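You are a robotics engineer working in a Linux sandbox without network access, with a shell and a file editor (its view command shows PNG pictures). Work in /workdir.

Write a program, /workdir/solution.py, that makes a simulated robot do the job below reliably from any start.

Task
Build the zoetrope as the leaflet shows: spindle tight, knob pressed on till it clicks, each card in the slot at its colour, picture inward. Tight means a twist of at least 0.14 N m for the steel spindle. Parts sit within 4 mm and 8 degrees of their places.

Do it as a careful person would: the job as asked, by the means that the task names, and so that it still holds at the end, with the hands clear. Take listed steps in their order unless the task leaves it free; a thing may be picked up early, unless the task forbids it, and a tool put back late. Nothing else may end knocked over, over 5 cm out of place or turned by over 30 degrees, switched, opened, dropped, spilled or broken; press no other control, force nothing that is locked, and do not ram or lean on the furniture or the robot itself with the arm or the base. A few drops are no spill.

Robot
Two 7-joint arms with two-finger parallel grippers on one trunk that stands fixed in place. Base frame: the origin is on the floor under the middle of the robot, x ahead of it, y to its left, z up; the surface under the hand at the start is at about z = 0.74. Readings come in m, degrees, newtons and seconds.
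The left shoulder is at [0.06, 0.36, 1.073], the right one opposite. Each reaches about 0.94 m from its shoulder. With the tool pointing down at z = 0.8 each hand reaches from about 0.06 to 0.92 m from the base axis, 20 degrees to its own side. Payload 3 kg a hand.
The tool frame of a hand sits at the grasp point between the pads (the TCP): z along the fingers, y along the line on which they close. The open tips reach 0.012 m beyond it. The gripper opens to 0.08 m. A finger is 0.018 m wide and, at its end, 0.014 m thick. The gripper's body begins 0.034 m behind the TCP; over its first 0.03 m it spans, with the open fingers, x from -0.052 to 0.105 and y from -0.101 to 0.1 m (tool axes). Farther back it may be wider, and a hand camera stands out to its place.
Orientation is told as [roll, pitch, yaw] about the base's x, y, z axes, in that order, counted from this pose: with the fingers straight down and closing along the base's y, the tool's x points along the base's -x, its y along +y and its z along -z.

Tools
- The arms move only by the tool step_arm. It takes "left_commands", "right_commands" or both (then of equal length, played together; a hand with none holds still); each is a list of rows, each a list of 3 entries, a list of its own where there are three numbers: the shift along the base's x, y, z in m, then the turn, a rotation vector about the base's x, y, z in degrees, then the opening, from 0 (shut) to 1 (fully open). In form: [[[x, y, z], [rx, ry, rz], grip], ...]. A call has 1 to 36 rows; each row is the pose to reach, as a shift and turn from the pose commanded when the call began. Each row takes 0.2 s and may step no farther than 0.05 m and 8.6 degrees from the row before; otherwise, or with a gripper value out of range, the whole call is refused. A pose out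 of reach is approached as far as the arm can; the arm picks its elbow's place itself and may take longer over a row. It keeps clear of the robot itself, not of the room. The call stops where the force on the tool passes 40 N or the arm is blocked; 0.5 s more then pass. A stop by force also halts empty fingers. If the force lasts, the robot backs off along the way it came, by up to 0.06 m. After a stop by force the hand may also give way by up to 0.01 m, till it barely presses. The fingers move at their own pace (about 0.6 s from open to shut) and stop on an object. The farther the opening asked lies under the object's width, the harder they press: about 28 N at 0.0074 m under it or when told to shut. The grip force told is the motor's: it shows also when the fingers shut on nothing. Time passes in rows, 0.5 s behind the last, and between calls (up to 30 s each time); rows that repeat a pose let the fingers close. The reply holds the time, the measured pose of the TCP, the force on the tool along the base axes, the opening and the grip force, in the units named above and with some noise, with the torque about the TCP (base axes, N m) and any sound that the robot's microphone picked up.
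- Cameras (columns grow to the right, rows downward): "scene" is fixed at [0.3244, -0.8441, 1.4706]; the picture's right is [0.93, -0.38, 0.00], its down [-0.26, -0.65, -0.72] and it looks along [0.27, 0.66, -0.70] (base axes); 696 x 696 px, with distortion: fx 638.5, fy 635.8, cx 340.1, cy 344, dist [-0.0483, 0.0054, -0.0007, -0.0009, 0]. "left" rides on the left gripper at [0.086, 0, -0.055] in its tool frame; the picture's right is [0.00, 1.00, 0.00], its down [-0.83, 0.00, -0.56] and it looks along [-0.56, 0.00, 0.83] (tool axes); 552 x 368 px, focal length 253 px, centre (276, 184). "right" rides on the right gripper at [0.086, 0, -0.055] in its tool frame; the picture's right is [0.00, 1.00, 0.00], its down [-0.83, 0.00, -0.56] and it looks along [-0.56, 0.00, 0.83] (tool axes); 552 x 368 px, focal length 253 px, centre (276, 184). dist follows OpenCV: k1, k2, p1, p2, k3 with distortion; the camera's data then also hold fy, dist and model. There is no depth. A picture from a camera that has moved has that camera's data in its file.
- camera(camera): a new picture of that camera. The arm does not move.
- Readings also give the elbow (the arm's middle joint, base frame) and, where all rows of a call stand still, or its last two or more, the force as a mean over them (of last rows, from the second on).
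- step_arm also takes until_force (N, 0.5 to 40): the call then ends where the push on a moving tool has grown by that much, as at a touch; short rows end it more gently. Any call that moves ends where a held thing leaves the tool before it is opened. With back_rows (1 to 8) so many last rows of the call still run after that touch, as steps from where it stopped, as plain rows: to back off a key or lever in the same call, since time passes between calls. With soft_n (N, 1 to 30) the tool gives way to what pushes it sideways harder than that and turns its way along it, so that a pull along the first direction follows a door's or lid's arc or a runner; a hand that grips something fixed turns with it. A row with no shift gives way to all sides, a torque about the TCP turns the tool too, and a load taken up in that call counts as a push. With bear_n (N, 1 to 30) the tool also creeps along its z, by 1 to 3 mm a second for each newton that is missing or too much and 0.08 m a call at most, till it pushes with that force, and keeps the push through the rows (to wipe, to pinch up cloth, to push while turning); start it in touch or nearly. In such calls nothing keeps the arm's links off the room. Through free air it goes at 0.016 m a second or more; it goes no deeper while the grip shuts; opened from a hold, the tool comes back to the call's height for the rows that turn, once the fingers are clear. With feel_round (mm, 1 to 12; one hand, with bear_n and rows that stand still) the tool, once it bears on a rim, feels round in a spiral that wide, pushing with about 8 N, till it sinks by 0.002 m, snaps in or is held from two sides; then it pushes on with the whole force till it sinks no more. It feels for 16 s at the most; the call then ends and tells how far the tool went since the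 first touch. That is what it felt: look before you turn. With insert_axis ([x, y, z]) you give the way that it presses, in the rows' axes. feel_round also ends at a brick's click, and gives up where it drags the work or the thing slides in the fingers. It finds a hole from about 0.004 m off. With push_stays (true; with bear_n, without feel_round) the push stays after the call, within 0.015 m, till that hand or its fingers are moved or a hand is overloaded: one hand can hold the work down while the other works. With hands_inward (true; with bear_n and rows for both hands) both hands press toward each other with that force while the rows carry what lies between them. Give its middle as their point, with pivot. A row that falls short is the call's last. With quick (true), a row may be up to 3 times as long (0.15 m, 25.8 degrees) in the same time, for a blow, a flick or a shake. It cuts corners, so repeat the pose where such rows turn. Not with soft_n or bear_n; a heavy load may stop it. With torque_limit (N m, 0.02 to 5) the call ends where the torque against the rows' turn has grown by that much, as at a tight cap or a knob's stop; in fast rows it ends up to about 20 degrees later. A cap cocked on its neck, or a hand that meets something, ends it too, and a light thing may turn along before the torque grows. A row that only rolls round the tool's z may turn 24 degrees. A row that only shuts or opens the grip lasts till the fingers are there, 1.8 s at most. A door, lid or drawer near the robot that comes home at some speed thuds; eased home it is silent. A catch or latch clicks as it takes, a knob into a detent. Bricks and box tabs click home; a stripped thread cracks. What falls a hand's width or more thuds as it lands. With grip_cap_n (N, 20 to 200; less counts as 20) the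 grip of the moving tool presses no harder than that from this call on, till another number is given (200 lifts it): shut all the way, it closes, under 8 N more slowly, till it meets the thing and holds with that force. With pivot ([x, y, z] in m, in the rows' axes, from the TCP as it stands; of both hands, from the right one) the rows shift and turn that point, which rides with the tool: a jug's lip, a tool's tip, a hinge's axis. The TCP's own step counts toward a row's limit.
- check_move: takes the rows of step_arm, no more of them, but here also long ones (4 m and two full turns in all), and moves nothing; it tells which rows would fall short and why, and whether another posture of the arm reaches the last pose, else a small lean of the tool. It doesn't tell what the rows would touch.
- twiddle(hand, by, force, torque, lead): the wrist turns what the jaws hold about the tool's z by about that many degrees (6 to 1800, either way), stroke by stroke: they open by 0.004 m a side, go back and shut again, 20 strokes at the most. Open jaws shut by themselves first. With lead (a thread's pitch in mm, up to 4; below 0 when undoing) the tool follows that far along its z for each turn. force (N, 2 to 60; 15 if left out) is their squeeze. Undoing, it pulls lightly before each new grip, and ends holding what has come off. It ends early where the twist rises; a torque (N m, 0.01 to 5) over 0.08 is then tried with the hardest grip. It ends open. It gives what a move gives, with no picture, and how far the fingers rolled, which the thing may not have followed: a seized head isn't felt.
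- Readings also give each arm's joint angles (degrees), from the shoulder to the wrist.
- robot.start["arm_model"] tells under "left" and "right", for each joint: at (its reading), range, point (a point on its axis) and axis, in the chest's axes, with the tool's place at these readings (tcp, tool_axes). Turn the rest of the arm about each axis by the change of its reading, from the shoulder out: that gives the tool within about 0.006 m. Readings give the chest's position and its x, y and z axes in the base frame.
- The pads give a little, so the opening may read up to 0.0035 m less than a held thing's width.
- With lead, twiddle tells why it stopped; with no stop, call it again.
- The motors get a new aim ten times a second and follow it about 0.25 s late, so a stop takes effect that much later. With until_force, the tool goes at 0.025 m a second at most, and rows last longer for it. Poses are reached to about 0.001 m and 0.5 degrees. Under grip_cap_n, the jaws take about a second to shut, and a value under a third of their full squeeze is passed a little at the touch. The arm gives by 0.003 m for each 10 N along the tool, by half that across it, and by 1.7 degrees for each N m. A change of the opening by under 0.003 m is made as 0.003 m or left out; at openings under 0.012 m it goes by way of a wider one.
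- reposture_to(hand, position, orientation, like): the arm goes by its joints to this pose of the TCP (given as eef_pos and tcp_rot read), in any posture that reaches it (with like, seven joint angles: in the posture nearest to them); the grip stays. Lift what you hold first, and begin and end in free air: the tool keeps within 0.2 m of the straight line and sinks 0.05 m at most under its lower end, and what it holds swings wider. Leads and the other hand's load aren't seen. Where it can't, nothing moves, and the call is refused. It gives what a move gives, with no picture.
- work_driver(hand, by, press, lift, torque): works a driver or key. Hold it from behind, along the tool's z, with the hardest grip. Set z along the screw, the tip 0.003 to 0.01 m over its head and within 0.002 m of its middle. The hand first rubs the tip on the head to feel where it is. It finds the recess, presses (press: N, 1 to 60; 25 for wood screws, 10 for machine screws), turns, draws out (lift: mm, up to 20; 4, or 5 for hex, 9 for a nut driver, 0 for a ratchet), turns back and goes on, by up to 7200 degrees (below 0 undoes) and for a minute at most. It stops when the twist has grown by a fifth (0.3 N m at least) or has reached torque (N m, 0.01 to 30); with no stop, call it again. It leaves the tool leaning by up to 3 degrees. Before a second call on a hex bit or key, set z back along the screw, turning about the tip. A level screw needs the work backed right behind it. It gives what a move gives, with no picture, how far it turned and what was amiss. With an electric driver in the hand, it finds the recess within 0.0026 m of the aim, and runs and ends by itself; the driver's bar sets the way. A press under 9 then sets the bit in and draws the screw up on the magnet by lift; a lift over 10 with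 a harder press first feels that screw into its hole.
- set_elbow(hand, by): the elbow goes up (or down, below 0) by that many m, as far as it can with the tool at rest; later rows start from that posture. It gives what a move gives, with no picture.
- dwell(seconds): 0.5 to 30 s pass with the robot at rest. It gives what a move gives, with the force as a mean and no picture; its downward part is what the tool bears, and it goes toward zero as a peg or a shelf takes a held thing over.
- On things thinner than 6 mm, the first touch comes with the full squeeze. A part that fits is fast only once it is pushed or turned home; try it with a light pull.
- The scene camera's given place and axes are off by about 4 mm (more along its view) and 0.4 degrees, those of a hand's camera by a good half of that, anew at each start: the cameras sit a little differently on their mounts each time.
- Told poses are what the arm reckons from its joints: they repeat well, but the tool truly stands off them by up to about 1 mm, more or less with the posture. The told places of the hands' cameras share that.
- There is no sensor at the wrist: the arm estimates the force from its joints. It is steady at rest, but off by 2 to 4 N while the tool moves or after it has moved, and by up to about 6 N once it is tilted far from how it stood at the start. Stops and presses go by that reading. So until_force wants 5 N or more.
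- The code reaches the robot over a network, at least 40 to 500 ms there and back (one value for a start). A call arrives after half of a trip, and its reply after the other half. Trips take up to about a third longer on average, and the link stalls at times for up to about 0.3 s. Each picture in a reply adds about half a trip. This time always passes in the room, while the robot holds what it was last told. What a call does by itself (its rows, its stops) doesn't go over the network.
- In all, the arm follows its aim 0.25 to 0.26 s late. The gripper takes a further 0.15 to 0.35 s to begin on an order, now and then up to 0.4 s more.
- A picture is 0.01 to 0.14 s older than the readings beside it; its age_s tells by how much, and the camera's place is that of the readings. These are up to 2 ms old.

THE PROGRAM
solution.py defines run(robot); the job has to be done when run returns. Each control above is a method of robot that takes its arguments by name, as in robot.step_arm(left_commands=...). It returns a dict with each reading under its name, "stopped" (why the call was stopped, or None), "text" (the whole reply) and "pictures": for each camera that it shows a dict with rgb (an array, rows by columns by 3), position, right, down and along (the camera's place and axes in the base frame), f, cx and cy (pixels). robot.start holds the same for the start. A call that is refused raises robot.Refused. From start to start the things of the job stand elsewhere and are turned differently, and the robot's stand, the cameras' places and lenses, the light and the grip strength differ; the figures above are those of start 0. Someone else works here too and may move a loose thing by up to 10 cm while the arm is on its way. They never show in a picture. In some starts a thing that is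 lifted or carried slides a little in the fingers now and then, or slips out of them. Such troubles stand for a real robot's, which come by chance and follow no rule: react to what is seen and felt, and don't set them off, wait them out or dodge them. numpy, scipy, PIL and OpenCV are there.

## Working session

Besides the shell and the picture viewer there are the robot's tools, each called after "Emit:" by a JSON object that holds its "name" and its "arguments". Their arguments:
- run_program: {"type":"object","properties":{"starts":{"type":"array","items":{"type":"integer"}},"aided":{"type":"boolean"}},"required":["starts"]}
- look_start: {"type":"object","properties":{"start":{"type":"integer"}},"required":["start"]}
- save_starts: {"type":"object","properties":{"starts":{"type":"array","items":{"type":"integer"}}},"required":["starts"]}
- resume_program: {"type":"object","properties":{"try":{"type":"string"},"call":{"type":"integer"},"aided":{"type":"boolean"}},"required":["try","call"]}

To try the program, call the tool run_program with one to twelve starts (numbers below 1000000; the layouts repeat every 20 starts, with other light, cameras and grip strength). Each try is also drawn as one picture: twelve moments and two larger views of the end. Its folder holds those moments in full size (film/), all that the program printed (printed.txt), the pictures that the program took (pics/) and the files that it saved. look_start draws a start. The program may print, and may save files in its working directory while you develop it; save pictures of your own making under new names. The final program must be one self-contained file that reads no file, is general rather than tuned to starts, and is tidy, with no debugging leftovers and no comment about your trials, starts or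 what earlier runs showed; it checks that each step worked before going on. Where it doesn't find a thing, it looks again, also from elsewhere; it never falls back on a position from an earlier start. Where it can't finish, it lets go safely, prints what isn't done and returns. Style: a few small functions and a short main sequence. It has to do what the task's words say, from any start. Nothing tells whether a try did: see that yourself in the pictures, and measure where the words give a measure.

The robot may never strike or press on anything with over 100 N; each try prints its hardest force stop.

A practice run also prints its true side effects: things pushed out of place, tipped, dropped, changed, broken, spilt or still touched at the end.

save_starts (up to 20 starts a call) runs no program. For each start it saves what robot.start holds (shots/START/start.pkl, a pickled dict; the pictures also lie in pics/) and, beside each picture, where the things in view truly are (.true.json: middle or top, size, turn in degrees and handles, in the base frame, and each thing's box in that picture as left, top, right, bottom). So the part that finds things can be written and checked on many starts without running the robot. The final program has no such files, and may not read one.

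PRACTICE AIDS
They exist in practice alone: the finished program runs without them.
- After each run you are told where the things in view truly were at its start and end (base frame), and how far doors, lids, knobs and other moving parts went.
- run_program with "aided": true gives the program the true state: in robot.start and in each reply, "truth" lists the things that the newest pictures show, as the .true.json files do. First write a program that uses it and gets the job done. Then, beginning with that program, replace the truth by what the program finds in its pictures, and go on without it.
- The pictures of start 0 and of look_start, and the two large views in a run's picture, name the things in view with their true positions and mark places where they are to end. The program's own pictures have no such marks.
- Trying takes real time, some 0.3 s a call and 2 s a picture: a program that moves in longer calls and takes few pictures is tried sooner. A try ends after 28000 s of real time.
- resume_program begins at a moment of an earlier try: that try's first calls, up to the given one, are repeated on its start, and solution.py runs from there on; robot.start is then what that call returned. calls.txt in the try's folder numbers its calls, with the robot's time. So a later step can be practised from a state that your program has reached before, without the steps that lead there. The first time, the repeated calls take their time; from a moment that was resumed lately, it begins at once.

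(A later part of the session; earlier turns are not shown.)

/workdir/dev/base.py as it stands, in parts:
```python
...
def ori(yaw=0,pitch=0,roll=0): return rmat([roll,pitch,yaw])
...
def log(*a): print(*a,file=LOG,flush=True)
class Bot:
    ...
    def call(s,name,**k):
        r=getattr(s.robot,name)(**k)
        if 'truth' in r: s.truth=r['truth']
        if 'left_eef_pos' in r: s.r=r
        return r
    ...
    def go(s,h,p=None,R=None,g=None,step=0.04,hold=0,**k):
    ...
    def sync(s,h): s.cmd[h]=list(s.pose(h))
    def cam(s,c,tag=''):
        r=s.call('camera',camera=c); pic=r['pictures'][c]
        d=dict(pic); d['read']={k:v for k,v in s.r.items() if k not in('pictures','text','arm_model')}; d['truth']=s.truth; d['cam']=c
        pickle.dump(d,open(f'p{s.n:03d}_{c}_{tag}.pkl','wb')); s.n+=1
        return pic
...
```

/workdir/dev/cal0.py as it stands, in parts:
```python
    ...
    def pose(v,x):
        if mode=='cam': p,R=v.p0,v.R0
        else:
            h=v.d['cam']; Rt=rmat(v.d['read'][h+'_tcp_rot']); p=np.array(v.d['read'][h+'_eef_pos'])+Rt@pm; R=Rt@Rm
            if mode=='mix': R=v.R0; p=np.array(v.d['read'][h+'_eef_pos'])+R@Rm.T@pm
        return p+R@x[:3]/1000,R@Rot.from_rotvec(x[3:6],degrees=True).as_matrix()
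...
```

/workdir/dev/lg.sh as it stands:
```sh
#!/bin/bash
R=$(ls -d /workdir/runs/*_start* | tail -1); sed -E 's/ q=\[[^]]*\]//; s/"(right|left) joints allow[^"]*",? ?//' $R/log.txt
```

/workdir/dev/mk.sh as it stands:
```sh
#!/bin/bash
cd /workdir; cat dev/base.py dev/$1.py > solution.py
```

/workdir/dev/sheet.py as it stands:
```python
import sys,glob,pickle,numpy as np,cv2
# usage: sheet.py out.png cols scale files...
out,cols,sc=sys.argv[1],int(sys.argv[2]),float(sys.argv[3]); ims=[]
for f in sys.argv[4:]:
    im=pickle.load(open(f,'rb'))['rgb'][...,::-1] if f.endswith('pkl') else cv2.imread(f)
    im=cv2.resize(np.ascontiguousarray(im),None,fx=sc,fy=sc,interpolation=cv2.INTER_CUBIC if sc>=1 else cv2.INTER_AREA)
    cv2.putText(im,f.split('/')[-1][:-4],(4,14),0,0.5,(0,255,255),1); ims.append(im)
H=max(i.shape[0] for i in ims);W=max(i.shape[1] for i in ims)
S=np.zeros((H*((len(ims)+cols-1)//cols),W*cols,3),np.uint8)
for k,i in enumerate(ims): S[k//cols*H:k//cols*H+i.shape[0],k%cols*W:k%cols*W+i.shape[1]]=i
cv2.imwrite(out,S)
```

Emit:
{"name": "resume_program", "arguments": {"try": "008_start19", "call": 114, "aided": true}}

```text
start 19: the program ran to its end; ended at 436 s after 154 calls; force stops 0; side effects: none; picture: runs/011_start19/film.png
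truly, at the start (base frame, m): zoetrope foot middle [0.586, 0.007, 0.757], turned 94.0 degrees; brass bearing ring middle [0.528, -0.361, 0.763], turned 22.0 degrees; red zoetrope card middle [0.546, 0.401, 0.788], turned -91.0 degrees; orange zoetrope card middle [0.61, 0.256, 0.788], turned -91.0 degrees; yellow zoetrope card middle [0.743, 0.326, 0.788], turned -91.0 degrees; green zoetrope card middle [0.612, 0.4, 0.788], turned -91.0 degrees; teal zoetrope card middle [0.676, 0.255, 0.788], turned -91.0 degrees; blue zoetrope card middle [0.545, 0.329, 0.788], turned -91.0 degrees; purple zoetrope card middle [0.678, 0.399, 0.788], turned -91.0 degrees; pink zoetrope card middle [0.742, 0.254, 0.788], turned -91.0 degrees; brown zoetrope card middle [0.611, 0.328, 0.788], turned -91.0 degrees; grey zoetrope card middle [0.744, 0.398, 0.788], turned -91.0 degrees; white zoetrope card middle [0.544, 0.257, 0.788], turned -91.0 degrees; black zoetrope card middle [0.677, 0.327, 0.788], turned -91.0 degrees; slotted zoetrope dish middle [0.668, -0.173, 0.773], turned -2.0 degrees; steel spindle middle [0.505, -0.22, 0.786], turned -76.0 degrees
truly, at the end (base frame, m): zoetrope foot middle [0.585, 0.008, 0.757], turned 93.0 degrees; brass bearing ring middle [0.528, -0.361, 0.763], turned 22.0 degrees; red zoetrope card middle [0.546, 0.401, 0.788], turned -91.0 degrees; orange zoetrope card middle [0.61, 0.256, 0.788], turned -91.0 degrees; yellow zoetrope card middle [0.743, 0.326, 0.788], turned -91.0 degrees; green zoetrope card middle [0.612, 0.4, 0.788], turned -91.0 degrees; teal zoetrope card middle [0.676, 0.255, 0.788], turned -91.0 degrees; blue zoetrope card middle [0.545, 0.329, 0.788], turned -91.0 degrees; purple zoetrope card middle [0.678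, 0.399, 0.788], turned -91.0 degrees; pink zoetrope card middle [0.742, 0.254, 0.788], turned -91.0 degrees; brown zoetrope card middle [0.611, 0.328, 0.788], turned -91.0 degrees; grey zoetrope card middle [0.744, 0.398, 0.788], turned -91.0 degrees; white zoetrope card middle [0.544, 0.257, 0.788], turned -91.0 degrees; black zoetrope card middle [0.677, 0.327, 0.788], turned -91.0 degrees; slotted zoetrope dish middle [0.668, -0.173, 0.773], turned -2.0 degrees; steel spindle middle [0.585, 0.008, 0.802], turned -77.0 degrees
```

```bash
cd /workdir; dev/lg.sh | grep -v '^go' | cut -c1-260
```

```text
open [0.5846, 0.0075, 0.7893] [0.3, 54.9, -179.9] F [0.7, -1.3, 1.9] T 0.23 [0.2, 0.22] w 0.0476 (([0.585, 0.007, 0.757], 95.0), 0.802, 209.0)  []
closed [0.5847, 0.0076, 0.7894] [0.2, 54.9, 180.0] F [0.7, -1.4, 1.7] T 0.2 [0.21, 0.18] w 0.0272 (([0.585, 0.007, 0.757], 95.0), 0.802, 209.0)  []
press [0.5847, 0.0076, 0.7894] [0.2, 54.9, 180.0] F [0.4, -1.8, 4.3] T 0.19 [0.2, 0.2] w 0.0272   []
press [0.5847, 0.0076, 0.7894] [0.2, 55.0, 180.0] F [0.1, -2.2, 6.7] T 0.23 [0.22, 0.21] w 0.0272   []
press [0.5847, 0.0076, 0.7894] [0.1, 55.0, 180.0] F [-0.9, -3.5, 11.2] T 0.23 [0.28, 0.29] w 0.0272   []
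press [0.5847, 0.0077, 0.7894] [0.1, 55.0, 180.0] F [-1.4, -3.9, 13.7] T 0.28 [0.33, 0.31] w 0.0272   []
turn [0.5847, 0.0077, 0.7894] [0.0, 55.1, 178.8] F [-0.4, -4.0, 13.6] T 0.33 [0.3, 0.31] w 0.0272 (([0.585, 0.007, 0.757], 94.0), 0.802, 208.0)  []
turn [0.5847, 0.0077, 0.7894] [0.0, 55.1, 177.1] F [-0.2, -4.0, 13.1] T 0.27 [0.24, 0.28] w 0.0272 (([0.585, 0.007, 0.757], 94.0), 0.802, 206.0)  []
turn [0.5847, 0.0078, 0.7894] [0.0, 55.2, 175.5] F [0.7, -4.4, 13.3] T 0.27 [0.24, 0.23] w 0.0272 (([0.585, 0.007, 0.757], 94.0), 0.802, 205.0)  []
turn [0.5847, 0.0079, 0.7894] [0.0, 55.2, 174.0] F [0.3, -3.7, 13.6] T 0.27 [0.22, 0.2] w 0.0272 (([0.585, 0.008, 0.757], 94.0), 0.802, 203.0)  []
turn [0.5848, 0.008, 0.7894] [0.0, 55.2, 172.7] F [-0.7, -1.8, 13.3] T 0.23 [0.17, 0.17] w 0.0272 (([0.585, 0.008, 0.757], 94.0), 0.802, 202.0)  []
turn [0.5848, 0.008, 0.7894] [0.0, 55.1, 171.2] F [0.1, -1.7, 13.0] T 0.29 [0.22, 0.22] w 0.0272 (([0.585, 0.008, 0.757], 94.0), 0.802, 201.0)  []
turn [0.5849, 0.0082, 0.7895] [0.0, 55.1, 169.8] F [-0.1, -1.8, 11.8] T 0.29 [0.27, 0.26] w 0.0272 (([0.585, 0.008, 0.757], 94.0), 0.802, 200.0)  []
turn [0.5849, 0.0082, 0.7895] [0.0, 55.1, 168.6] F [1.6, -0.4, 11.0] T 0.26 [0.21, 0.18] w 0.0272 (([0.585, 0.008, 0.757], 94.0), 0.802, 198.0)  []
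turn [0.5849, 0.0082, 0.7895] [0.0, 55.1, 166.8] F [2.1, 0.0, 11.1] T 0.27 [0.26, 0.22] w 0.0272 (([0.585, 0.008, 0.757], 94.0), 0.802, 197.0)  []
turn [0.5849, 0.0082, 0.7895] [0.0, 55.1, 165.5] F [1.7, -1.1, 11.1] T 0.42 [0.36, 0.33] w 0.0272 (([0.585, 0.008, 0.757], 94.0), 0.802, 196.0)  []
open [0.5849, 0.0082, 0.7894] [0.0, 55.1, 165.4] F [2.1, -0.1, -0.2] T 0.19 [0.18, 0.16] w 0.048 (([0.585, 0.008, 0.757], 94.0), 0.802, 196.0)  []
open [0.5849, 0.0078, 0.7894] [-0.4, 54.8, 179.6] F [2.1, 0.0, 0.1] T 0.24 [0.23, 0.22] w 0.048 (([0.585, 0.008, 0.757], 94.0), 0.802, 196.0)  []
closed [0.5847, 0.0081, 0.7893] [-0.5, 54.8, 179.5] F [1.9, 1.0, -0.1] T 0.26 [0.23, 0.24] w 0.0272 (([0.585, 0.008, 0.757], 94.0), 0.802, 196.0)  []
press [0.5847, 0.008, 0.7893] [-0.5, 54.8, 179.5] F [1.7, 0.1, 2.8] T 0.26 [0.27, 0.25] w 0.0272   []
press [0.5847, 0.008, 0.7893] [-0.5, 54.8, 179.5] F [1.4, -0.4, 5.0] T 0.25 [0.25, 0.23] w 0.0272   []
press [0.5847, 0.008, 0.7893] [-0.5, 54.9, 179.4] F [0.8, -0.7, 7.3] T 0.21 [0.18, 0.17] w 0.0272   []
press [0.5847, 0.0081, 0.7893] [-0.4, 54.9, 179.4] F [-0.2, -1.8, 11.9] T 0.18 [0.18, 0.17] w 0.0272   []
press [0.5848, 0.0081, 0.7893] [-0.4, 55.0, 179.3] F [-0.7, -2.2, 14.3] T 0.15 [0.14, 0.15] w 0.0272   []
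press [0.5848, 0.0081, 0.7893] [-0.4, 55.0, 179.3] F [-0.9, -2.7, 16.2] T 0.12 [0.12, 0.13] w 0.0272   []
press [0.5848, 0.0082, 0.7893] [-0.4, 55.1, 179.2] F [-1.5, -3.1, 18.9] T 0.1 [0.11, 0.11] w 0.0272   []
turn [0.585, 0.0082, 0.789] [-0.3, 55.3, 177.6] F [-1.6, -3.4, 19.1] T 0.42 [0.4, 0.35] w 0.0272 (([0.585, 0.008, 0.757], 94.0), 0.802, 195.0)  []
turn [0.5851, 0.0083, 0.7884] [-0.2, 55.3, 175.3] F [-1.5, -3.0, 19.3] T 0.34 [0.29, 0.22] w 0.0272 (([0.585, 0.008, 0.757], 94.0), 0.802, 195.0)  []
turn [0.5853, 0.0084, 0.7884] [-0.1, 55.3, 173.1] F [-0.1, -2.3, 16.9] T 0.42 [0.38, 0.36] w 0.0272 (([0.585, 0.008, 0.757], 94.0), 0.802, 194.0)  []
turn [0.5853, 0.0084, 0.7884] [0.0, 55.2, 170.5] F [-0.7, -2.9, 17.4] T 0.46 [0.4, 0.39] w 0.0272 (([0.585, 0.008, 0.757], 94.0), 0.802, 191.0)  []
turn [0.5854, 0.0085, 0.7884] [0.0, 55.3, 168.3] F [-1.2, -3.0, 17.9] T 0.5 [0.45, 0.44] w 0.0272 (([0.585, 0.008, 0.757], 94.0), 0.802, 190.0)  []
turn [0.5859, 0.0084, 0.7885] [-0.1, 55.2, 165.6] F [-0.7, -3.3, 17.7] T 0.58 [0.54, 0.54] w 0.0272 (([0.586, 0.008, 0.757], 94.0), 0.802, 189.0)  []
turn [0.5863, 0.0083, 0.7885] [-0.1, 55.3, 163.5] F [1.5, -3.0, 17.4] T 0.68 [0.62, 0.56] w 0.0272 (([0.586, 0.008, 0.757], 94.0), 0.802, 189.0)  []
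turn [0.5866, 0.0083, 0.7886] [-0.1, 55.3, 160.9] F [1.8, -2.4, 19.0] T 0.59 [0.48, 0.48] w 0.0272 (([0.586, 0.008, 0.757], 94.0), 0.802, 189.0)  []
turn [0.587, 0.0081, 0.7885] [-0.1, 55.5, 158.2] F [2.4, -3.2, 19.5] T 0.53 [0.52, 0.5] w 0.0272 (([0.586, 0.008, 0.757], 94.0), 0.802, 189.0)  []
turn [0.5874, 0.0078, 0.7884] [-0.1, 55.3, 155.4] F [4.5, -2.3, 18.3] T 0.4 [0.37, 0.33] w 0.0272 (([0.585, 0.008, 0.757], 93.0), 0.802, 190.0)  []
open [0.5873, 0.0078, 0.7884] [-0.1, 55.3, 155.3] F [1.9, 0.6, 1.5] T 0.06 [0.09, 0.07] w 0.048 (([0.585, 0.008, 0.757], 93.0), 0.802, 190.0)  []
```

```bash
cd /workdir; cat > dev/e8.py <<'EOF'
def run(robot):
    b=Bot(robot); h='right'; D=[]
    def rel():
        T=[ (t['centre'],t['yaw']) for t in b.truth if t['name'] in('zoetrope foot','steel spindle')]; return T[0][1],(T[1][1]-T[0][1])%360
    def turn(a,n,g,dz=0,**k):
        return b.call('step_arm',right_commands=[[[0,0,dz*(i+1)/n],[0,0,a*(i+1)/n],g] for i in range(n)],**k)
    def show(tag,cam=True):
        r=b.r; r0=rel()
        if cam: b.call('camera',camera='right')
        log(tag,r['right_eef_pos'][2],r['right_tcp_rot'][2],'F',r['right_contact_force'],'T',r['right_ft_torque'][2],'w',r['right_width'],r['right_grasp_force'],r0,rel(),(r['stopped'] or '')[:90],[l for l in r['text'].split('\n') if 'ound' in l or 'crack' in l])
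    def goto(p,R,g):
        for i in range(2): b.sync(h); b.go(h,p,R,g=g,hold=1)
    b.g[h]=0.25
    goto([0.585,0.0075,0.88],ori(-90),0.6)
    goto([0.55,0.0,0.9],ori(0),0.6); goto([0.55,0.0,0.9],ori(90),0.6); goto([0.55,0.0,0.9],ori(180),0.6);goto([0.55,0.0,0.9],ori(200,30),0.6)
    R=ori(210,55); c=np.array([0.585,0.0075,0.7915])
    goto(c-0.05*R[:,2]+[0,0,0.05],R,0.6);goto(c-0.04*R[:,2],R,0.6); b.cam(h,'collar')
    for cap in (20,200,20,200,20,200):
        c[:2]=b.T('foot')['centre'][:2]
        goto(c,R,0.6); show('open'); turn(0,1,0,grip_cap_n=cap); show('closed',False)
        turn(0,3,0,-0.005); show('press',False)
        for i in range(14): turn(-2.5,1,0); show(f'turn{cap}')
        turn(0,1,0.6); show('open',False)
        goto(c,ori(185,55),0.6); turn(0,1,0,grip_cap_n=200); turn(0,3,0,-0.005); turn(25,8,0); show('undone'); turn(0,1,0.6)
EOF
dev/mk.sh e8
```

```text
(no output)
```

Emit:
{"name": "resume_program", "arguments": {"try": "008_start19", "call": 114, "aided": true}}

```text
start 19: the program ran to its end; ended at 511 s after 261 calls; force stops 0; side effects: none; picture: runs/012_start19/film.png
truly, at the start (base frame, m): zoetrope foot middle [0.586, 0.007, 0.757], turned 94.0 degrees; brass bearing ring middle [0.528, -0.361, 0.763], turned 22.0 degrees; red zoetrope card middle [0.546, 0.401, 0.788], turned -91.0 degrees; orange zoetrope card middle [0.61, 0.256, 0.788], turned -91.0 degrees; yellow zoetrope card middle [0.743, 0.326, 0.788], turned -91.0 degrees; green zoetrope card middle [0.612, 0.4, 0.788], turned -91.0 degrees; teal zoetrope card middle [0.676, 0.255, 0.788], turned -91.0 degrees; blue zoetrope card middle [0.545, 0.329, 0.788], turned -91.0 degrees; purple zoetrope card middle [0.678, 0.399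, 0.788], turned -91.0 degrees; pink zoetrope card middle [0.742, 0.254, 0.788], turned -91.0 degrees; brown zoetrope card middle [0.611, 0.328, 0.788], turned -91.0 degrees; grey zoetrope card middle [0.744, 0.398, 0.788], turned -91.0 degrees; white zoetrope card middle [0.544, 0.257, 0.788], turned -91.0 degrees; black zoetrope card middle [0.677, 0.327, 0.788], turned -91.0 degrees; slotted zoetrope dish middle [0.668, -0.173, 0.773], turned -2.0 degrees; steel spindle middle [0.505, -0.22, 0.786], turned -76.0 degrees
truly, at the end (base frame, m): zoetrope foot middle [0.586, 0.007, 0.757], turned 93.0 degrees; brass bearing ring middle [0.528, -0.361, 0.763], turned 22.0 degrees; red zoetrope card middle [0.546, 0.401, 0.788], turned -91.0 degrees; orange zoetrope card middle [0.61, 0.256, 0.788], turned -91.0 degrees; yellow zoetrope card middle [0.743, 0.326, 0.788], turned -91.0 degrees; green zoetrope card middle [0.612, 0.4, 0.788], turned -91.0 degrees; teal zoetrope card middle [0.676, 0.255, 0.788], turned -91.0 degrees; blue zoetrope card middle [0.545, 0.329, 0.788], turned -91.0 degrees; purple zoetrope card middle [0.678, 0.399, 0.788], turned -91.0 degrees; pink zoetrope card middle [0.742, 0.254, 0.788], turned -91.0 degrees; brown zoetrope card middle [0.611, 0.328, 0.788], turned -91.0 degrees; grey zoetrope card middle [0.744, 0.398, 0.788], turned -91.0 degrees; white zoetrope card middle [0.544, 0.257, 0.788], turned -91.0 degrees; black zoetrope card middle [0.677, 0.327, 0.788], turned -91.0 degrees; slotted zoetrope dish middle [0.668, -0.173, 0.773], turned -2.0 degrees; steel spindle middle [0.586, 0.007, 0.802], turned -52.0 degrees
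```

```bash
cd /workdir; dev/lg.sh | grep -v '^go' | cut -c1-200
```

```text
open 0.7919 -149.2 F [-1.7, -0.5, 0.2] T 0.15 w 0.0476 0.0 (95.0, 209.0) (95.0, 209.0)  []
closed 0.792 -149.2 F [-2.3, 2.2, 0.1] T 0.08 w 0.0272 17.4 (95.0, 209.0) (95.0, 209.0)  []
press 0.792 -149.2 F [-4.5, 0.7, 11.6] T 0.06 w 0.0272 17.5 (95.0, 209.0) (95.0, 209.0)  []
turn20 0.7917 -151.5 F [-3.5, 1.2, 12.0] T 0.23 w 0.0272 18.5 (95.0, 208.0) (95.0, 208.0)  []
turn20 0.7914 -153.7 F [-3.6, 0.1, 11.2] T 0.09 w 0.0272 17.4 (95.0, 207.0) (95.0, 207.0)  []
turn20 0.7912 -156.2 F [-3.1, 0.5, 10.5] T 0.12 w 0.0272 17.3 (95.0, 205.0) (95.0, 205.0)  []
turn20 0.7911 -158.9 F [-2.0, 0.4, 9.3] T 0.25 w 0.0272 17.4 (95.0, 203.0) (95.0, 203.0)  []
turn20 0.791 -161.4 F [-1.7, 1.3, 9.6] T 0.28 w 0.0272 17.7 (95.0, 201.0) (95.0, 201.0)  []
turn20 0.7909 -164.1 F [-2.1, 3.1, 9.5] T 0.1 w 0.0272 16.8 (95.0, 199.0) (95.0, 199.0)  []
turn20 0.7907 -166.3 F [-2.4, 2.2, 10.3] T 0.23 w 0.0272 17.8 (94.0, 199.0) (94.0, 199.0)  []
turn20 0.7906 -168.7 F [0.0, 2.7, 9.3] T 0.22 w 0.0272 17.1 (94.0, 198.0) (94.0, 198.0)  []
turn20 0.7905 -171.2 F [-2.2, 0.3, 11.1] T 0.44 w 0.0272 17.6 (94.0, 196.0) (94.0, 196.0)  []
turn20 0.7903 -173.8 F [-0.7, 0.9, 9.2] T 0.47 w 0.0272 17.7 (94.0, 195.0) (94.0, 195.0)  []
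turn20 0.7903 -176.5 F [0.2, 2.8, 7.0] T 0.25 w 0.0272 17.3 (94.0, 193.0) (94.0, 193.0)  []
turn20 0.7902 -178.6 F [0.1, 0.4, 7.9] T 0.22 w 0.0272 17.6 (94.0, 191.0) (94.0, 191.0)  []
turn20 0.7902 178.7 F [-0.3, 1.4, 7.3] T 0.14 w 0.0272 17.5 (94.0, 190.0) (94.0, 190.0)  []
turn20 0.79 176.1 F [-0.2, 0.5, 7.5] T 0.17 w 0.0272 17.6 (94.0, 190.0) (94.0, 190.0)  []
open 0.79 176.1 F [0.5, -0.3, 1.0] T -0.04 w 0.0484 0.2 (94.0, 190.0) (94.0, 190.0)  []
undone 0.7913 -149.9 F [-3.1, -1.9, 12.3] T 0.09 w 0.0272 30.3 (94.0, 214.0) (94.0, 214.0)  []
open 0.7912 -150.6 F [-0.9, 1.7, 2.3] T -0.1 w 0.048 0.0 (94.0, 214.0) (94.0, 214.0)  []
closed 0.7912 -150.0 F [-1.0, 2.3, 2.4] T -0.12 w 0.0272 29.8 (94.0, 214.0) (94.0, 214.0)  []
press 0.7912 -150.0 F [-3.0, 0.4, 13.5] T -0.12 w 0.0272 30.1 (94.0, 214.0) (94.0, 214.0)  []
turn200 0.7912 -152.5 F [-2.0, 0.9, 14.2] T 0.03 w 0.0272 30.1 (94.0, 212.0) (94.0, 212.0)  []
turn200 0.7911 -154.8 F [-1.5, 1.2, 14.3] T 0.08 w 0.0272 30.1 (94.0, 209.0) (94.0, 209.0)  []
turn200 0.7911 -157.3 F [-1.2, -0.7, 13.4] T 0.15 w 0.0272 30.3 (94.0, 207.0) (94.0, 207.0)  []
turn200 0.7911 -159.7 F [-1.5, -0.6, 12.7] T 0.09 w 0.0272 30.0 (94.0, 204.0) (94.0, 204.0)  []
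turn200 0.791 -162.0 F [0.1, -1.3, 12.9] T 0.24 w 0.0272 30.2 (94.0, 202.0) (94.0, 202.0)  []
turn200 0.791 -164.7 F [-0.3, 0.5, 12.1] T 0.27 w 0.0272 29.8 (94.0, 200.0) (94.0, 200.0)  []
turn200 0.791 -166.9 F [-1.5, -0.7, 12.3] T 0.32 w 0.0272 29.7 (94.0, 198.0) (94.0, 198.0)  []
turn200 0.7909 -169.4 F [-1.3, -0.7, 11.5] T 0.32 w 0.0272 30.2 (94.0, 196.0) (94.0, 196.0)  []
turn200 0.7908 -172.1 F [-1.2, 0.1, 11.3] T 0.15 w 0.0272 30.0 (94.0, 194.0) (94.0, 194.0)  []
turn200 0.7907 -174.5 F [-1.7, -0.5, 12.1] T 0.18 w 0.0272 29.9 (94.0, 192.0) (94.0, 192.0)  []
turn200 0.7907 -177.3 F [-2.5, -0.1, 11.9] T 0.18 w 0.0272 29.6 (94.0, 190.0) (94.0, 190.0)  []
turn200 0.7905 -179.2 F [-2.4, -0.8, 11.9] T 0.27 w 0.0272 29.1 (94.0, 190.0) (94.0, 190.0)  []
turn200 0.7903 178.2 F [0.1, 0.9, 9.2] T 0.43 w 0.0272 29.9 (94.0, 190.0) (94.0, 190.0)  []
turn200 0.7903 175.8 F [-0.7, 0.4, 9.0] T 0.53 w 0.0272 30.1 (94.0, 189.0) (94.0, 189.0)  []
open 0.7903 175.8 F [-0.5, 1.4, 0.8] T 0.13 w 0.048 0.1 (94.0, 190.0) (94.0, 190.0)  []
undone 0.791 -150.6 F [-0.2, -2.5, 12.9] T 0.26 w 0.0272 30.3 (94.0, 214.0) (94.0, 214.0)  []
open 0.7911 -150.1 F [2.4, 0.9, 0.2] T 0.11 w 0.048 0.1 (94.0, 214.0) (94.0, 214.0)  []
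closed 0.7911 -150.0 F [2.7, 0.8, 0.1] T 0.13 w 0.0272 17.7 (94.0, 214.0) (94.0, 214.0)  []
press 0.7911 -150.0 F [0.5, -0.7, 11.6] T 0.13 w 0.0272 17.9 (94.0, 214.0) (94.0, 214.0)  []
turn20 0.7911 -151.9 F [1.1, -0.5, 11.2] T 0.16 w 0.0272 17.9 (94.0, 212.0) (94.0, 212.0)  []
turn20 0.791 -154.5 F [0.5, 1.0, 10.7] T 0.05 w 0.0272 17.9 (94.0, 210.0) (94.0, 210.0)  []
turn20 0.7909 -156.8 F [0.9, -0.3, 10.7] T 0.21 w 0.0272 17.7 (94.0, 207.0) (94.0, 207.0)  []
turn20 0.7909 -159.4 F [2.8, 1.5, 10.9] T 0.19 w 0.0272 17.8 (94.0, 205.0) (94.0, 205.0)  []
turn20 0.7908 -161.6 F [3.3, 0.8, 11.2] T 0.21 w 0.0272 17.8 (94.0, 203.0) (94.0, 203.0)  []
turn20 0.7908 -163.9 F [3.1, 0.2, 10.6] T 0.23 w 0.0272 17.8 (94.0, 201.0) (94.0, 201.0)  []
turn20 0.7906 -166.5 F [2.6, 0.6, 11.8] T 0.28 w 0.0272 17.7 (94.0, 199.0) (94.0, 199.0)  []
turn20 0.7902 -169.3 F [3.8, 0.7, 9.5] T 0.33 w 0.0272 18.1 (94.0, 198.0) (94.0, 198.0)  []
turn20 0.7901 -171.5 F [2.9, 1.2, 9.9] T 0.3 w 0.0272 17.8 (94.0, 196.0) (94.0, 196.0)  []
turn20 0.79 -173.8 F [1.9, 0.7, 10.3] T 0.23 w 0.0272 18.4 (94.0, 194.0) (94.0, 194.0)  []
turn20 0.79 -176.3 F [1.8, 0.2, 10.1] T 0.27 w 0.0272 18.0 (94.0, 192.0) (94.0, 192.0)  []
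turn20 0.7898 -179.1 F [1.8, -1.1, 9.8] T 0.35 w 0.0272 17.9 (94.0, 190.0) (94.0, 190.0)  []
turn20 0.79 178.2 F [2.9, -0.8, 8.2] T 0.42 w 0.0272 17.8 (94.0, 189.0) (94.0, 189.0)  []
turn20 0.7898 175.9 F [2.0, -1.2, 9.0] T 0.39 w 0.0272 18.5 (94.0, 189.0) (94.0, 189.0)  []
open 0.7898 176.0 F [2.2, -0.4, 0.6] T 0.15 w 0.0484 0.1 (94.0, 189.0) (94.0, 189.0)  []
undone 0.7919 -150.2 F [-1.4, -0.9, 10.7] T 0.03 w 0.0272 30.0 (94.0, 214.0) (94.0, 214.0)  []
open 0.7916 -150.3 F [1.2, 1.2, -1.0] T 0.09 w 0.048 0.0 (94.0, 214.0) (94.0, 214.0)  []
closed 0.7917 -149.8 F [1.4, 0.2, 0.0] T 0.15 w 0.0272 29.8 (94.0, 214.0) (94.0, 214.0)  []
press 0.7916 -149.8 F [-0.7, -1.0, 11.4] T 0.15 w 0.0272 30.0 (94.0, 214.0) (94.0, 214.0)  []
turn200 0.7916 -151.9 F [0.6, -2.0, 11.4] T 0.22 w 0.0272 30.0 (94.0, 212.0) (94.0, 212.0)  []
turn200 0.7916 -154.3 F [0.3, -0.2, 10.8] T 0.16 w 0.0272 30.2 (94.0, 210.0) (94.0, 210.0)  []
turn200 0.7916 -156.9 F [0.2, -3.7, 10.7] T 0.34 w 0.0272 29.9 (94.0, 207.0) (94.0, 207.0)  []
turn200 0.7916 -159.2 F [-0.2, -2.3, 8.6] T 0.27 w 0.0272 30.0 (94.0, 205.0) (94.0, 205.0)  []
turn200 0.7915 -161.6 F [3.0, -0.4, 8.4] T 0.33 w 0.0272 30.0 (94.0, 202.0) (94.0, 202.0)  []
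turn200 0.7915 -164.1 F [2.7, 0.0, 8.5] T 0.32 w 0.0272 30.0 (94.0, 200.0) (94.0, 200.0)  []
turn200 0.7915 -166.5 F [2.8, -0.5, 8.8] T 0.34 w 0.0272 29.5 (94.0, 198.0) (94.0, 198.0)  []
turn200 0.7914 -169.2 F [2.3, 0.5, 10.3] T 0.27 w 0.0272 30.3 (94.0, 195.0) (94.0, 195.0)  []
turn200 0.7915 -171.5 F [1.8, -0.6, 10.1] T 0.35 w 0.0272 30.3 (94.0, 193.0) (94.0, 193.0)  []
turn200 0.7915 -174.0 F [2.3, -1.1, 10.0] T 0.39 w 0.0272 30.5 (94.0, 191.0) (94.0, 191.0)  []
turn200 0.7914 -176.5 F [2.0, -2.1, 11.3] T 0.5 w 0.0272 30.0 (94.0, 189.0) (94.0, 189.0)  []
turn200 0.7911 -179.1 F [2.9, -2.3, 11.5] T 0.55 w 0.0272 30.4 (94.0, 189.0) (94.0, 189.0)  []
turn200 0.7907 178.8 F [4.3, -1.9, 12.0] T 0.42 w 0.0272 30.1 (94.0, 189.0) (94.0, 189.0)  []
turn200 0.7905 176.2 F [6.2, -1.7, 10.1] T 0.43 w 0.0272 30.3 (94.0, 189.0) (94.0, 189.0)  []
open 0.7905 176.3 F [4.5, -0.3, 1.3] T 0.04 w 0.048 0.0 (94.0, 189.0) (94.0, 189.0)  []
undone 0.7922 -150.1 F [-1.1, -1.9, 13.6] T 0.13 w 0.0272 30.1 (94.0, 214.0) (94.0, 214.0)  []
open 0.7913 -150.6 F [-0.4, 0.3, 0.9] T -0.01 w 0.048 0.1 (94.0, 214.0) (94.0, 214.0)  []
closed 0.7914 -150.6 F [-0.5, 0.4, 0.7] T 0.0 w 0.0272 18.6 (94.0, 214.0) (94.0, 214.0)  []
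press 0.7914 -150.6 F [-2.3, -1.4, 12.5] T 0.0 w 0.0272 17.8 (94.0, 214.0) (94.0, 214.0)  []
turn20 0.7913 -152.5 F [-1.3, -2.5, 11.3] T -0.03 w 0.0272 18.1 (94.0, 212.0) (94.0, 212.0)  []
turn20 0.7912 -154.8 F [-1.7, -0.6, 12.4] T -0.02 w 0.0272 17.9 (94.0, 209.0) (94.0, 210.0)  []
turn20 0.791 -157.4 F [-2.3, -2.5, 12.6] T 0.11 w 0.0272 17.4 (94.0, 207.0) (94.0, 207.0)  []
turn20 0.7909 -160.1 F [-2.8, -3.3, 12.9] T 0.08 w 0.0272 18.1 (94.0, 205.0) (94.0, 205.0)  []
turn20 0.7908 -162.1 F [-2.6, -2.0, 12.0] T 0.12 w 0.0272 18.5 (94.0, 204.0) (94.0, 204.0)  []
turn20 0.7908 -164.7 F [-2.4, -1.2, 9.7] T 0.2 w 0.0272 18.5 (94.0, 202.0) (94.0, 202.0)  []
turn20 0.7907 -167.6 F [0.3, -1.2, 9.2] T 0.17 w 0.0272 18.4 (94.0, 199.0) (94.0, 199.0)  []
turn20 0.7906 -169.6 F [0.6, -0.5, 9.0] T 0.28 w 0.0272 18.1 (94.0, 197.0) (94.0, 197.0)  []
turn20 0.7904 -172.2 F [0.8, -0.9, 9.2] T 0.32 w 0.0272 18.0 (94.0, 196.0) (94.0, 196.0)  []
turn20 0.7903 -175.1 F [1.7, -0.4, 8.8] T 0.31 w 0.0272 18.8 (94.0, 194.0) (94.0, 194.0)  []
turn20 0.7903 -177.3 F [0.6, 0.2, 9.6] T 0.25 w 0.0272 18.3 (94.0, 192.0) (94.0, 192.0)  []
turn20 0.7901 180.0 F [0.6, 0.2, 9.9] T 0.22 w 0.0272 18.2 (94.0, 190.0) (94.0, 190.0)  []
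turn20 0.79 177.7 F [0.6, 0.1, 9.7] T 0.23 w 0.0272 17.7 (94.0, 189.0) (94.0, 189.0)  []
turn20 0.7898 175.4 F [1.8, 0.1, 7.9] T 0.33 w 0.0272 18.3 (94.0, 189.0) (94.0, 189.0)  []
open 0.7898 175.5 F [1.3, 1.0, 1.6] T 0.1 w 0.0484 0.1 (94.0, 189.0) (94.0, 189.0)  []
undone 0.7921 -150.6 F [-0.9, 0.4, 10.4] T 0.24 w 0.0272 29.6 (94.0, 213.0) (94.0, 213.0)  []
open 0.7906 -150.1 F [1.7, 1.0, 0.1] T 0.21 w 0.048 0.0 (94.0, 213.0) (94.0, 213.0)  []
closed 0.7908 -150.1 F [1.9, 0.4, 0.1] T 0.21 w 0.0272 29.6 (94.0, 213.0) (94.0, 213.0)  []
press 0.7907 -150.1 F [-0.1, -0.9, 11.7] T 0.17 w 0.0272 29.9 (94.0, 213.0) (94.0, 213.0)  []
turn200 0.7907 -152.6 F [-0.6, -1.0, 11.8] T 0.25 w 0.0272 29.8 (94.0, 211.0) (94.0, 211.0)  []
turn200 0.7907 -155.1 F [-1.0, -2.0, 11.9] T 0.22 w 0.0272 30.3 (94.0, 208.0) (94.0, 208.0)  []
turn200 0.7907 -157.6 F [-0.9, -1.8, 11.9] T 0.17 w 0.0272 30.0 (94.0, 206.0) (94.0, 206.0)  []
turn200 0.7906 -159.7 F [-1.9, -1.4, 12.6] T 0.24 w 0.0272 30.3 (94.0, 204.0) (94.0, 204.0)  []
turn200 0.7906 -162.0 F [-1.3, -2.0, 13.0] T 0.19 w 0.0272 30.1 (94.0, 202.0) (94.0, 202.0)  []
turn200 0.7905 -164.5 F [-1.2, -1.9, 11.9] T 0.18 w 0.0272 29.9 (94.0, 199.0) (94.0, 199.0)  []
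turn200 0.7905 -167.0 F [0.1, 0.4, 11.1] T 0.19 w 0.0272 30.3 (94.0, 197.0) (94.0, 197.0)  []
turn200 0.7904 -169.5 F [0.6, -0.1, 12.5] T 0.2 w 0.0272 29.9 (94.0, 195.0) (93.0, 196.0)  []
turn200 0.7903 -172.2 F [0.4, -1.2, 12.1] T 0.14 w 0.0272 29.9 (93.0, 194.0) (93.0, 194.0)  []
turn200 0.7903 -174.6 F [1.8, -0.4, 9.7] T 0.21 w 0.0272 30.4 (93.0, 192.0) (93.0, 192.0)  []
turn200 0.7903 -177.2 F [1.6, -1.0, 10.5] T 0.38 w 0.0272 30.0 (93.0, 190.0) (93.0, 190.0)  []
turn200 0.7901 -179.2 F [1.6, 0.1, 10.5] T 0.5 w 0.0272 30.2 (93.0, 190.0) (93.0, 190.0)  []
turn200 0.7901 177.8 F [0.9, -0.7, 10.9] T 0.73 w 0.0272 30.1 (93.0, 190.0) (93.0, 190.0)  []
turn200 0.7899 175.8 F [1.5, -1.0, 10.4] T 0.67 w 0.0272 30.7 (93.0, 190.0) (93.0, 190.0)  []
open 0.7898 175.8 F [1.4, -0.6, 1.7] T 0.25 w 0.048 0.1 (93.0, 190.0) (93.0, 190.0)  []
undone 0.7916 -150.2 F [-1.6, 0.8, 13.0] T 0.13 w 0.0272 30.1 (93.0, 215.0) (93.0, 215.0)  []
```

```bash
cd /workdir
sed -n 130,175p runs/012_start19/calls.txt | tr '\n' ';'; python3 - <<'EOF'
import json,glob,numpy as np
for s in range(20):
    T={}
    for f in glob.glob(f'/workdir/shots/{s}/pics/*.true.json'):
        for t in json.load(open(f))['things']: T[t['name']]=t
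    cards=np.array([t['centre'][:2] for n,t in T.items() if 'card' in n]); cy=[t['yaw'] for n,t in T.items() if 'card' in n]
    g=lambda k:next((t for n,t in T.items() if k in n and (k!='spindle' or 'knob' not in n)),None)
    o=f"{s:2d} rack {cards.mean(0).round(3)} n{len(cards)} y{cy[0]+90:.0f}"
    for k in('foot','dish','spindle','ring','knob'):
        t=g(k); o+=f" | {k[0]} {t['centre']} t{t['tilt']}" if t else ' | -'
    f=g('foot')
    if f: o+=' dL %.3f dR %.3f'%(np.hypot(f['centre'][0]-.06,f['centre'][1]-.36),np.hypot(f['centre'][0]-.06,f['centre'][1]+.36))
    print(o)
EOF
```

```text
130 284.6 s step_arm;131 285.8 s step_arm;132 286.1 s camera;133 288.0 s step_arm;134 289.4 s step_arm;135 290.4 s step_arm;136 290.6 s camera;137 291.7 s step_arm;138 292.0 s camera;139 293.1 s step_arm;140 293.4 s camera;141 294.5 s step_arm;142 294.8 s camera;143 295.9 s step_arm;144 296.2 s camera;145 297.3 s step_arm;146 297.6 s camera;147 298.9 s step_arm;148 299.1 s camera;149 300.2 s step_arm;150 300.5 s camera;151 301.9 s step_arm;152 302.1 s camera;153 303.2 s step_arm;154 303.5 s camera;155 304.6 s step_arm;156 304.9 s camera;157 306.0 s step_arm;158 306.3 s camera;159 307.4 s step_arm;160 307.7 s camera;161 308.8 s step_arm;162 309.1 s camera;163 311.0 s step_arm;164 312.4 s step_arm;165 313.6 s step_arm;166 315.4 s step_arm;167 316.8 s step_arm;168 319.2 s step_arm;169 319.5 s camera;170 321.4 s step_arm;171 322.6 s step_arm;172 323.8 s step_arm;173 324.1 s camera;174 325.6 s step_arm;175 327.0 s step_arm; 0 rack [0.65 0.3 ] n12 y0 | f [0.605, -0.019, 0.757] t0 | d [0.7, -0.391, 0.773] t0 | s [0.523, -0.341, 0.786] t0 | r [0.508, -0.55, 0.745] t0 | - dL 0.664 dR 0.643
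 1 rack [0.616 0.364] n12 y1 | f [0.659, -0.01, 0.757] t0 | d [0.657, -0.335, 0.773] t0 | s [0.526, -0.148, 0.751] t101 | r [0.525, -0.258, 0.763] t0 | - dL 0.704 dR 0.694
 2 rack [0.624 0.38 ] n12 y-9 | f [0.578, 0.03, 0.757] t0 | d [0.687, -0.39, 0.773] t0 | s [0.546, -0.167, 0.758] t82 | r [0.501, -0.237, 0.763] t0 | - dL 0.614 dR 0.648
 3 rack [0.674 0.247] n12 y7 | f [0.658, -0.058, 0.757] t0 | d [0.702, -0.289, 0.773] t0 | s [0.53, -0.264, 0.761] t73 | r [0.527, -0.386, 0.763] t0 | - dL 0.730 dR 0.670
 4 rack [0.612 0.295] n12 y6 | f [0.651, -0.027, 0.757] t0 | d [0.693, -0.303, 0.773] t0 | s [0.541, -0.136, 0.758] t82 | r [0.609, -0.154, 0.752] t90 | - dL 0.706 dR 0.678
 5 rack [0.618 0.252] n12 y-4 | f [0.668, -0.032, 0.757] t0 | d [0.626, -0.459, 0.773] t0 | s [0.55, -0.288, 0.786] t0 | r [0.702, -0.328, 0.763] t0 | - dL 0.723 dR 0.691
 6 rack [0.628 0.261] n12 y9 | f [0.686, -0.082, 0.757] t0 | d [0.649, -0.499, 0.773] t0 | s [0.488, -0.338, 0.786] t0 | r [0.697, -0.372, 0.763] t0 | - dL 0.766 dR 0.685
 7 rack [0.606 0.24 ] n12 y-3 | f [0.619, -0.112, 0.757] t0 | d [0.721, -0.32, 0.773] t0 | s [0.51, -0.253, 0.751] t101 | r [0.52, -0.357, 0.763] t0 | - dL 0.732 dR 0.612
 8 rack [0.636 0.345] n12 y-10 | f [0.635, 0.064, 0.757] t0 | d [0.73, -0.376, 0.773] t0 | s [0.522, -0.244, 0.786] t0 | r [0.503, -0.194, 0.763] t0 | - dL 0.647 dR 0.714
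 9 rack [0.618 0.379] n12 y9 | f [0.644, 0.07, 0.757] t0 | d [0.654, -0.259, 0.773] t0 | s [0.521, -0.106, 0.751] t101 | r [0.721, -0.144, 0.763] t0 | - dL 0.652 dR 0.725
10 rack [0.699 0.33 ] n12 y-1 | f [0.726, 0.037, 0.757] t0 | d [0.662, -0.259, 0.773] t0 | s [0.532, -0.292, 0.786] t0 | r [0.487, -0.411, 0.752] t90 | - dL 0.740 dR 0.775
11 rack [0.661 0.233] n12 y-8 | f [0.681, -0.129, 0.757] t0 | d [0.741, -0.453, 0.773] t0 | s [0.542, -0.326, 0.786] t0 | r [0.547, -0.281, 0.763] t0 | - dL 0.790 dR 0.663
12 rack [0.606 0.292] n12 y-1 | f [0.567, 0.014, 0.757] t0 | d [0.697, -0.282, 0.773] t0 | s [0.525, -0.237, 0.786] t0 | r [0.438, -0.396, 0.763] t0 | - dL 0.614 dR 0.630
13 rack [0.605 0.29 ] n12 y-4 | f [0.596, 0.009, 0.757] t0 | d [0.662, -0.281, 0.773] t0 | s [0.532, -0.286, 0.786] t0 | r [0.752, -0.396, 0.763] t0 | - dL 0.641 dR 0.651
14 rack [0.624 0.184] n12 y-8 | f [0.593, -0.072, 0.757] t0 | d [0.703, -0.531, 0.773] t0 | s [0.535, -0.378, 0.786] t0 | r [0.556, -0.321, 0.752] t90 | - dL 0.686 dR 0.606
15 rack [0.643 0.36 ] n12 y6 | f [0.698, -0.007, 0.757] t0 | d [0.665, -0.289, 0.773] t0 | s [0.488, -0.254, 0.786] t0 | r [0.45, -0.473, 0.745] t180 | - dL 0.736 dR 0.729
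16 rack [0.643 0.344] n12 y6 | f [0.622, 0.034, 0.757] t0 | d [0.681, -0.376, 0.773] t0 | s [0.529, -0.205, 0.786] t0 | r [0.557, -0.344, 0.763] t0 | - dL 0.650 dR 0.686
17 rack [0.623 0.354] n12 y-19 | f [0.672, 0.056, 0.757] t0 | d [0.722, -0.308, 0.773] t0 | s [0.571, -0.166, 0.76] t75 | r [0.588, -0.419, 0.763] t0 | - dL 0.683 dR 0.740
18 rack [0.711 0.372] n12 y-6 | f [0.793, -0.007, 0.757] t0 | d [0.777, -0.334, 0.773] t0 | s [0.581, -0.212, 0.786] t0 | r [0.63, -0.166, 0.763] t0 | - dL 0.820 dR 0.814
19 rack [0.644 0.327] n12 y-1 | f [0.586, 0.007, 0.757] t0 | d [0.668, -0.173, 0.773] t0 | s [0.505, -0.22, 0.786] t0 | r [0.528, -0.361, 0.763] t0 | - dL 0.633 dR 0.641
```

```bash
cd /workdir; cat > dev/e9.py <<'EOF'
def run(robot):
    b=Bot(robot); h='right'
    def show(tag,*names):
        r=b.r
        log(tag,r[h+'_eef_pos'],r[h+'_tcp_rot'],'F',r[h+'_contact_force'],'w',r[h+'_width'],r[h+'_grasp_force'],[(t['name'][:8],t['centre'],t['yaw'],t['tilt']) for t in b.truth if any(n in t['name'] for n in names)],[l[:200] for l in r['text'].split('\n') if not l.startswith(('left','right','chest','t:'))])
    def goto(p,R,g,**k):
        for i in range(2): b.sync(h); b.go(h,p,R,g=g,hold=1,**k)
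    b.g[h]=0.6
    p,R=b.pose(h); b.go(h,p-0.05*R[:,2]+[0,0,0.03],grip_cap_n=200); goto([0.53,0,0.92],ori(150),0.6); goto([0.53,-.1,0.92],ori(60),0.6)
    # foot move test
    goto([0.585,0.007,0.92],ori(0),0.6); b.cam(h,'top'); b.cam('scene')
    # ring
    c=np.array(b.T('ring')['centre']); goto(c+[0,0,0.1],ori(0),0.5); b.cam(h,'ring'); goto([c[0],c[1],0.7715],ori(0),0.5); b.go(h,g=0); show('ring gripped','ring')
    goto(c+[0,0,0.12],ori(0),0); b.cam(h,'ringheld'); show('ring up','ring')
    s=np.array(b.T('spindle')['centre']); goto([s[0],s[1],0.88],ori(0),0); b.cam(h,'ringover'); goto([s[0],s[1],0.858],ori(0),0); b.cam(h,'ringover'); show('over','ring','spindle')
    b.go(h,[s[0],s[1],0.812],step=0.004,until_force=6); show('down','ring','spindle','foot'); b.cam(h,'ringon')
    b.sync(h); b.go(h,g=0.5); show('released','ring','spindle','foot'); goto([s[0],s[1],0.9],ori(0),0.6); b.cam(h,'ringon')
    # dish
    c=np.array(b.T('dish')['centre']); goto([c[0],c[1],0.9],ori(0),0.6); b.cam(h,'dish'); goto([c[0],c[1],0.78],ori(0),0.6); b.go(h,g=0); show('dish gripped','dish')
    goto([c[0],c[1],0.9],ori(0),0); b.cam(h,'dishheld'); show('dish up','dish')
    s=np.array(b.T('spindle')['centre']); goto([s[0],s[1],0.9],ori(0),0); goto([s[0],s[1],0.868],ori(0),0); b.cam(h,'dishover'); b.cam('scene'); show('over','dish','spindle')
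    b.go(h,[s[0],s[1],0.812],step=0.004,until_force=6); show('down','dish','ring','spindle','foot'); b.cam(h,'dishon')
    b.sync(h); b.go(h,g=0.6); show('released','dish','ring','spindle','foot'); goto([s[0],s[1],0.92],ori(0),0.6); b.cam(h,'dishon'); b.cam('scene')
    show('end','dish','ring','spindle','foot')
EOF
dev/mk.sh e9
```

```text
(no output)
```

Emit:
{"name": "resume_program", "arguments": {"try": "012_start19", "call": 163, "aided": true}}

```text
start 19: the program ran to its end; ended at 378 s after 52 calls; force stops 1, the hardest at 40 N; side effects: none; picture: runs/013_start19/film.png
truly, at the start (base frame, m): zoetrope foot middle [0.586, 0.007, 0.757], turned 94.0 degrees; brass bearing ring middle [0.528, -0.361, 0.763], turned 22.0 degrees; red zoetrope card middle [0.546, 0.401, 0.788], turned -91.0 degrees; orange zoetrope card middle [0.61, 0.256, 0.788], turned -91.0 degrees; yellow zoetrope card middle [0.743, 0.326, 0.788], turned -91.0 degrees; green zoetrope card middle [0.612, 0.4, 0.788], turned -91.0 degrees; teal zoetrope card middle [0.676, 0.255, 0.788], turned -91.0 degrees; blue zoetrope card middle [0.545, 0.329, 0.788], turned -91.0 degrees; purple zoetrope card middle [0.678, 0.399, 0.788], turned -91.0 degrees; pink zoetrope card middle [0.742, 0.254, 0.788], turned -91.0 degrees; brown zoetrope card middle [0.611, 0.328, 0.788], turned -91.0 degrees; grey zoetrope card middle [0.744, 0.398, 0.788], turned -91.0 degrees; white zoetrope card middle [0.544, 0.257, 0.788], turned -91.0 degrees; black zoetrope card middle [0.677, 0.327, 0.788], turned -91.0 degrees; slotted zoetrope dish middle [0.668, -0.173, 0.773], turned -2.0 degrees; steel spindle middle [0.505, -0.22, 0.786], turned -76.0 degrees
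truly, at the end (base frame, m): zoetrope foot middle [0.585, 0.007, 0.757], turned 94.0 degrees; brass bearing ring middle [0.582, -0.319, 0.763], turned 32.0 degrees; red zoetrope card middle [0.546, 0.401, 0.788], turned -91.0 degrees; orange zoetrope card middle [0.61, 0.256, 0.788], turned -91.0 degrees; yellow zoetrope card middle [0.743, 0.326, 0.788], turned -91.0 degrees; green zoetrope card middle [0.612, 0.4, 0.788], turned -91.0 degrees; teal zoetrope card middle [0.676, 0.255, 0.788], turned -91.0 degrees; blue zoetrope card middle [0.545, 0.329, 0.788], turned -91.0 degrees; purple zoetrope card middle [0.678, 0.399, 0.788], turned -91.0 degrees; pink zoetrope card middle [0.742, 0.254, 0.788], turned -91.0 degrees; brown zoetrope card middle [0.611, 0.328, 0.788], turned -91.0 degrees; grey zoetrope card middle [0.744, 0.398, 0.788], turned -91.0 degrees; white zoetrope card middle [0.544, 0.257, 0.788], turned -91.0 degrees; black zoetrope card middle [0.677, 0.327, 0.788], turned -91.0 degrees; slotted zoetrope dish middle [0.585, 0.007, 0.803], turned -3.0 degrees; steel spindle middle [0.585, 0.007, 0.802], turned -76.0 degrees
```

```bash
cd /workdir; dev/lg.sh | grep -v '^go' | cut -c1-600; R=$(ls -d runs/*_start* | tail -1); python3 dev/sheet.py v/a.png 3 1 $R/p*right*.pkl
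```

```text
ring gripped [0.5282, -0.3615, 0.7719] [-0.2, 0.3, 0.1] F [0.1, 1.1, -1.0] w 0.0 20.8 [('brass be', [0.582, -0.319, 0.763], 32.0, 0)] ['stops so far: 1, the hardest at 40 N']
ring up [0.5285, -0.3617, 0.883] [0.1, 0.0, 0.1] F [1.4, 0.1, -1.5] w 0.0 21.2 [('brass be', [0.582, -0.319, 0.763], 32.0, 0)] ['stops so far: 1, the hardest at 40 N']
over [0.5857, 0.007, 0.858] [0.3, -0.1, -0.1] F [0.7, 0.7, -1.4] w 0.0 21.7 [('brass be', [0.582, -0.319, 0.763], 32.0, 0), ('steel sp', [0.585, 0.007, 0.802], -76.0, 0)] ['stops so far: 1, the hardest at 40 N']
down [0.5856, 0.0075, 0.8531] [0.3, -0.1, -0.1] F [1.7, 0.3, -0.5] w 0.0 21.7 [('zoetrope', [0.585, 0.007, 0.757], 94.0, 0), ('brass be', [0.582, -0.319, 0.763], 32.0, 0), ('steel sp', [0.585, 0.007, 0.802], -76.0, 0)] ['stops so far: 1, the hardest at 40 N', "stopped in row 3 (right hand): the force on the tool changed by as much as was asked; the commanded pose now lies on the row's line, as far along as the tool got"]
released [0.5856, 0.0075, 0.853] [-0.2, -0.3, -0.1] F [1.7, 0.0, -1.0] w 0.04 0.1 [('zoetrope', [0.585, 0.007, 0.757], 94.0, 0), ('brass be', [0.582, -0.319, 0.763], 32.0, 0), ('steel sp', [0.585, 0.007, 0.802], -76.0, 0)] ['stops so far: 1, the hardest at 40 N']
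dish gripped [0.6678, -0.1736, 0.78] [0.3, 0.0, 0.1] F [0.2, -1.2, 1.0] w 0.0296 30.3 [('slotted ', [0.667, -0.174, 0.773], -2.0, 0)] ['stops so far: 1, the hardest at 40 N']
dish up [0.6678, -0.1732, 0.8997] [0.2, -0.2, 0.2] F [-0.1, 3.5, -2.1] w 0.0296 29.8 [('slotted ', [0.668, -0.174, 0.893], -2.0, 0)] ['stops so far: 1, the hardest at 40 N']
over [0.5848, 0.0069, 0.8676] [-0.3, 0.0, -0.4] F [1.4, 2.1, -2.7] w 0.0296 30.6 [('slotted ', [0.585, 0.006, 0.861], -3.0, 1), ('steel sp', [0.585, 0.007, 0.802], -76.0, 0)] ['stops so far: 1, the hardest at 40 N']
down [0.5853, 0.007, 0.8113] [-0.3, 0.0, -0.4] F [1.5, 2.1, -1.1] w 0.0296 29.2 [('zoetrope', [0.585, 0.007, 0.757], 94.0, 0), ('brass be', [0.582, -0.319, 0.763], 32.0, 0), ('slotted ', [0.585, 0.007, 0.804], -3.0, 0), ('steel sp', [0.585, 0.007, 0.802], -76.0, 0)] ['stops so far: 1, the hardest at 40 N']
released [0.5853, 0.007, 0.8116] [-0.3, 0.0, -0.4] F [1.3, 2.2, -0.4] w 0.0476 0.1 [('zoetrope', [0.585, 0.007, 0.757], 94.0, 0), ('brass be', [0.582, -0.319, 0.763], 32.0, 0), ('slotted ', [0.585, 0.007, 0.803], -3.0, 0), ('steel sp', [0.585, 0.007, 0.802], -76.0, 0)] ['stops so far: 1, the hardest at 40 N']
end [0.5852, 0.0065, 0.9202] [0.0, 0.1, 0.0] F [1.4, 1.6, -2.6] w 0.0476 0.1 [('zoetrope', [0.585, 0.007, 0.757], 94.0, 0), ('brass be', [0.582, -0.319, 0.763], 32.0, 0), ('slotted ', [0.585, 0.007, 0.803], -3.0, 0), ('steel sp', [0.585, 0.007, 0.802], -76.0, 0)] ['stops so far: 1, the hardest at 40 N']
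```

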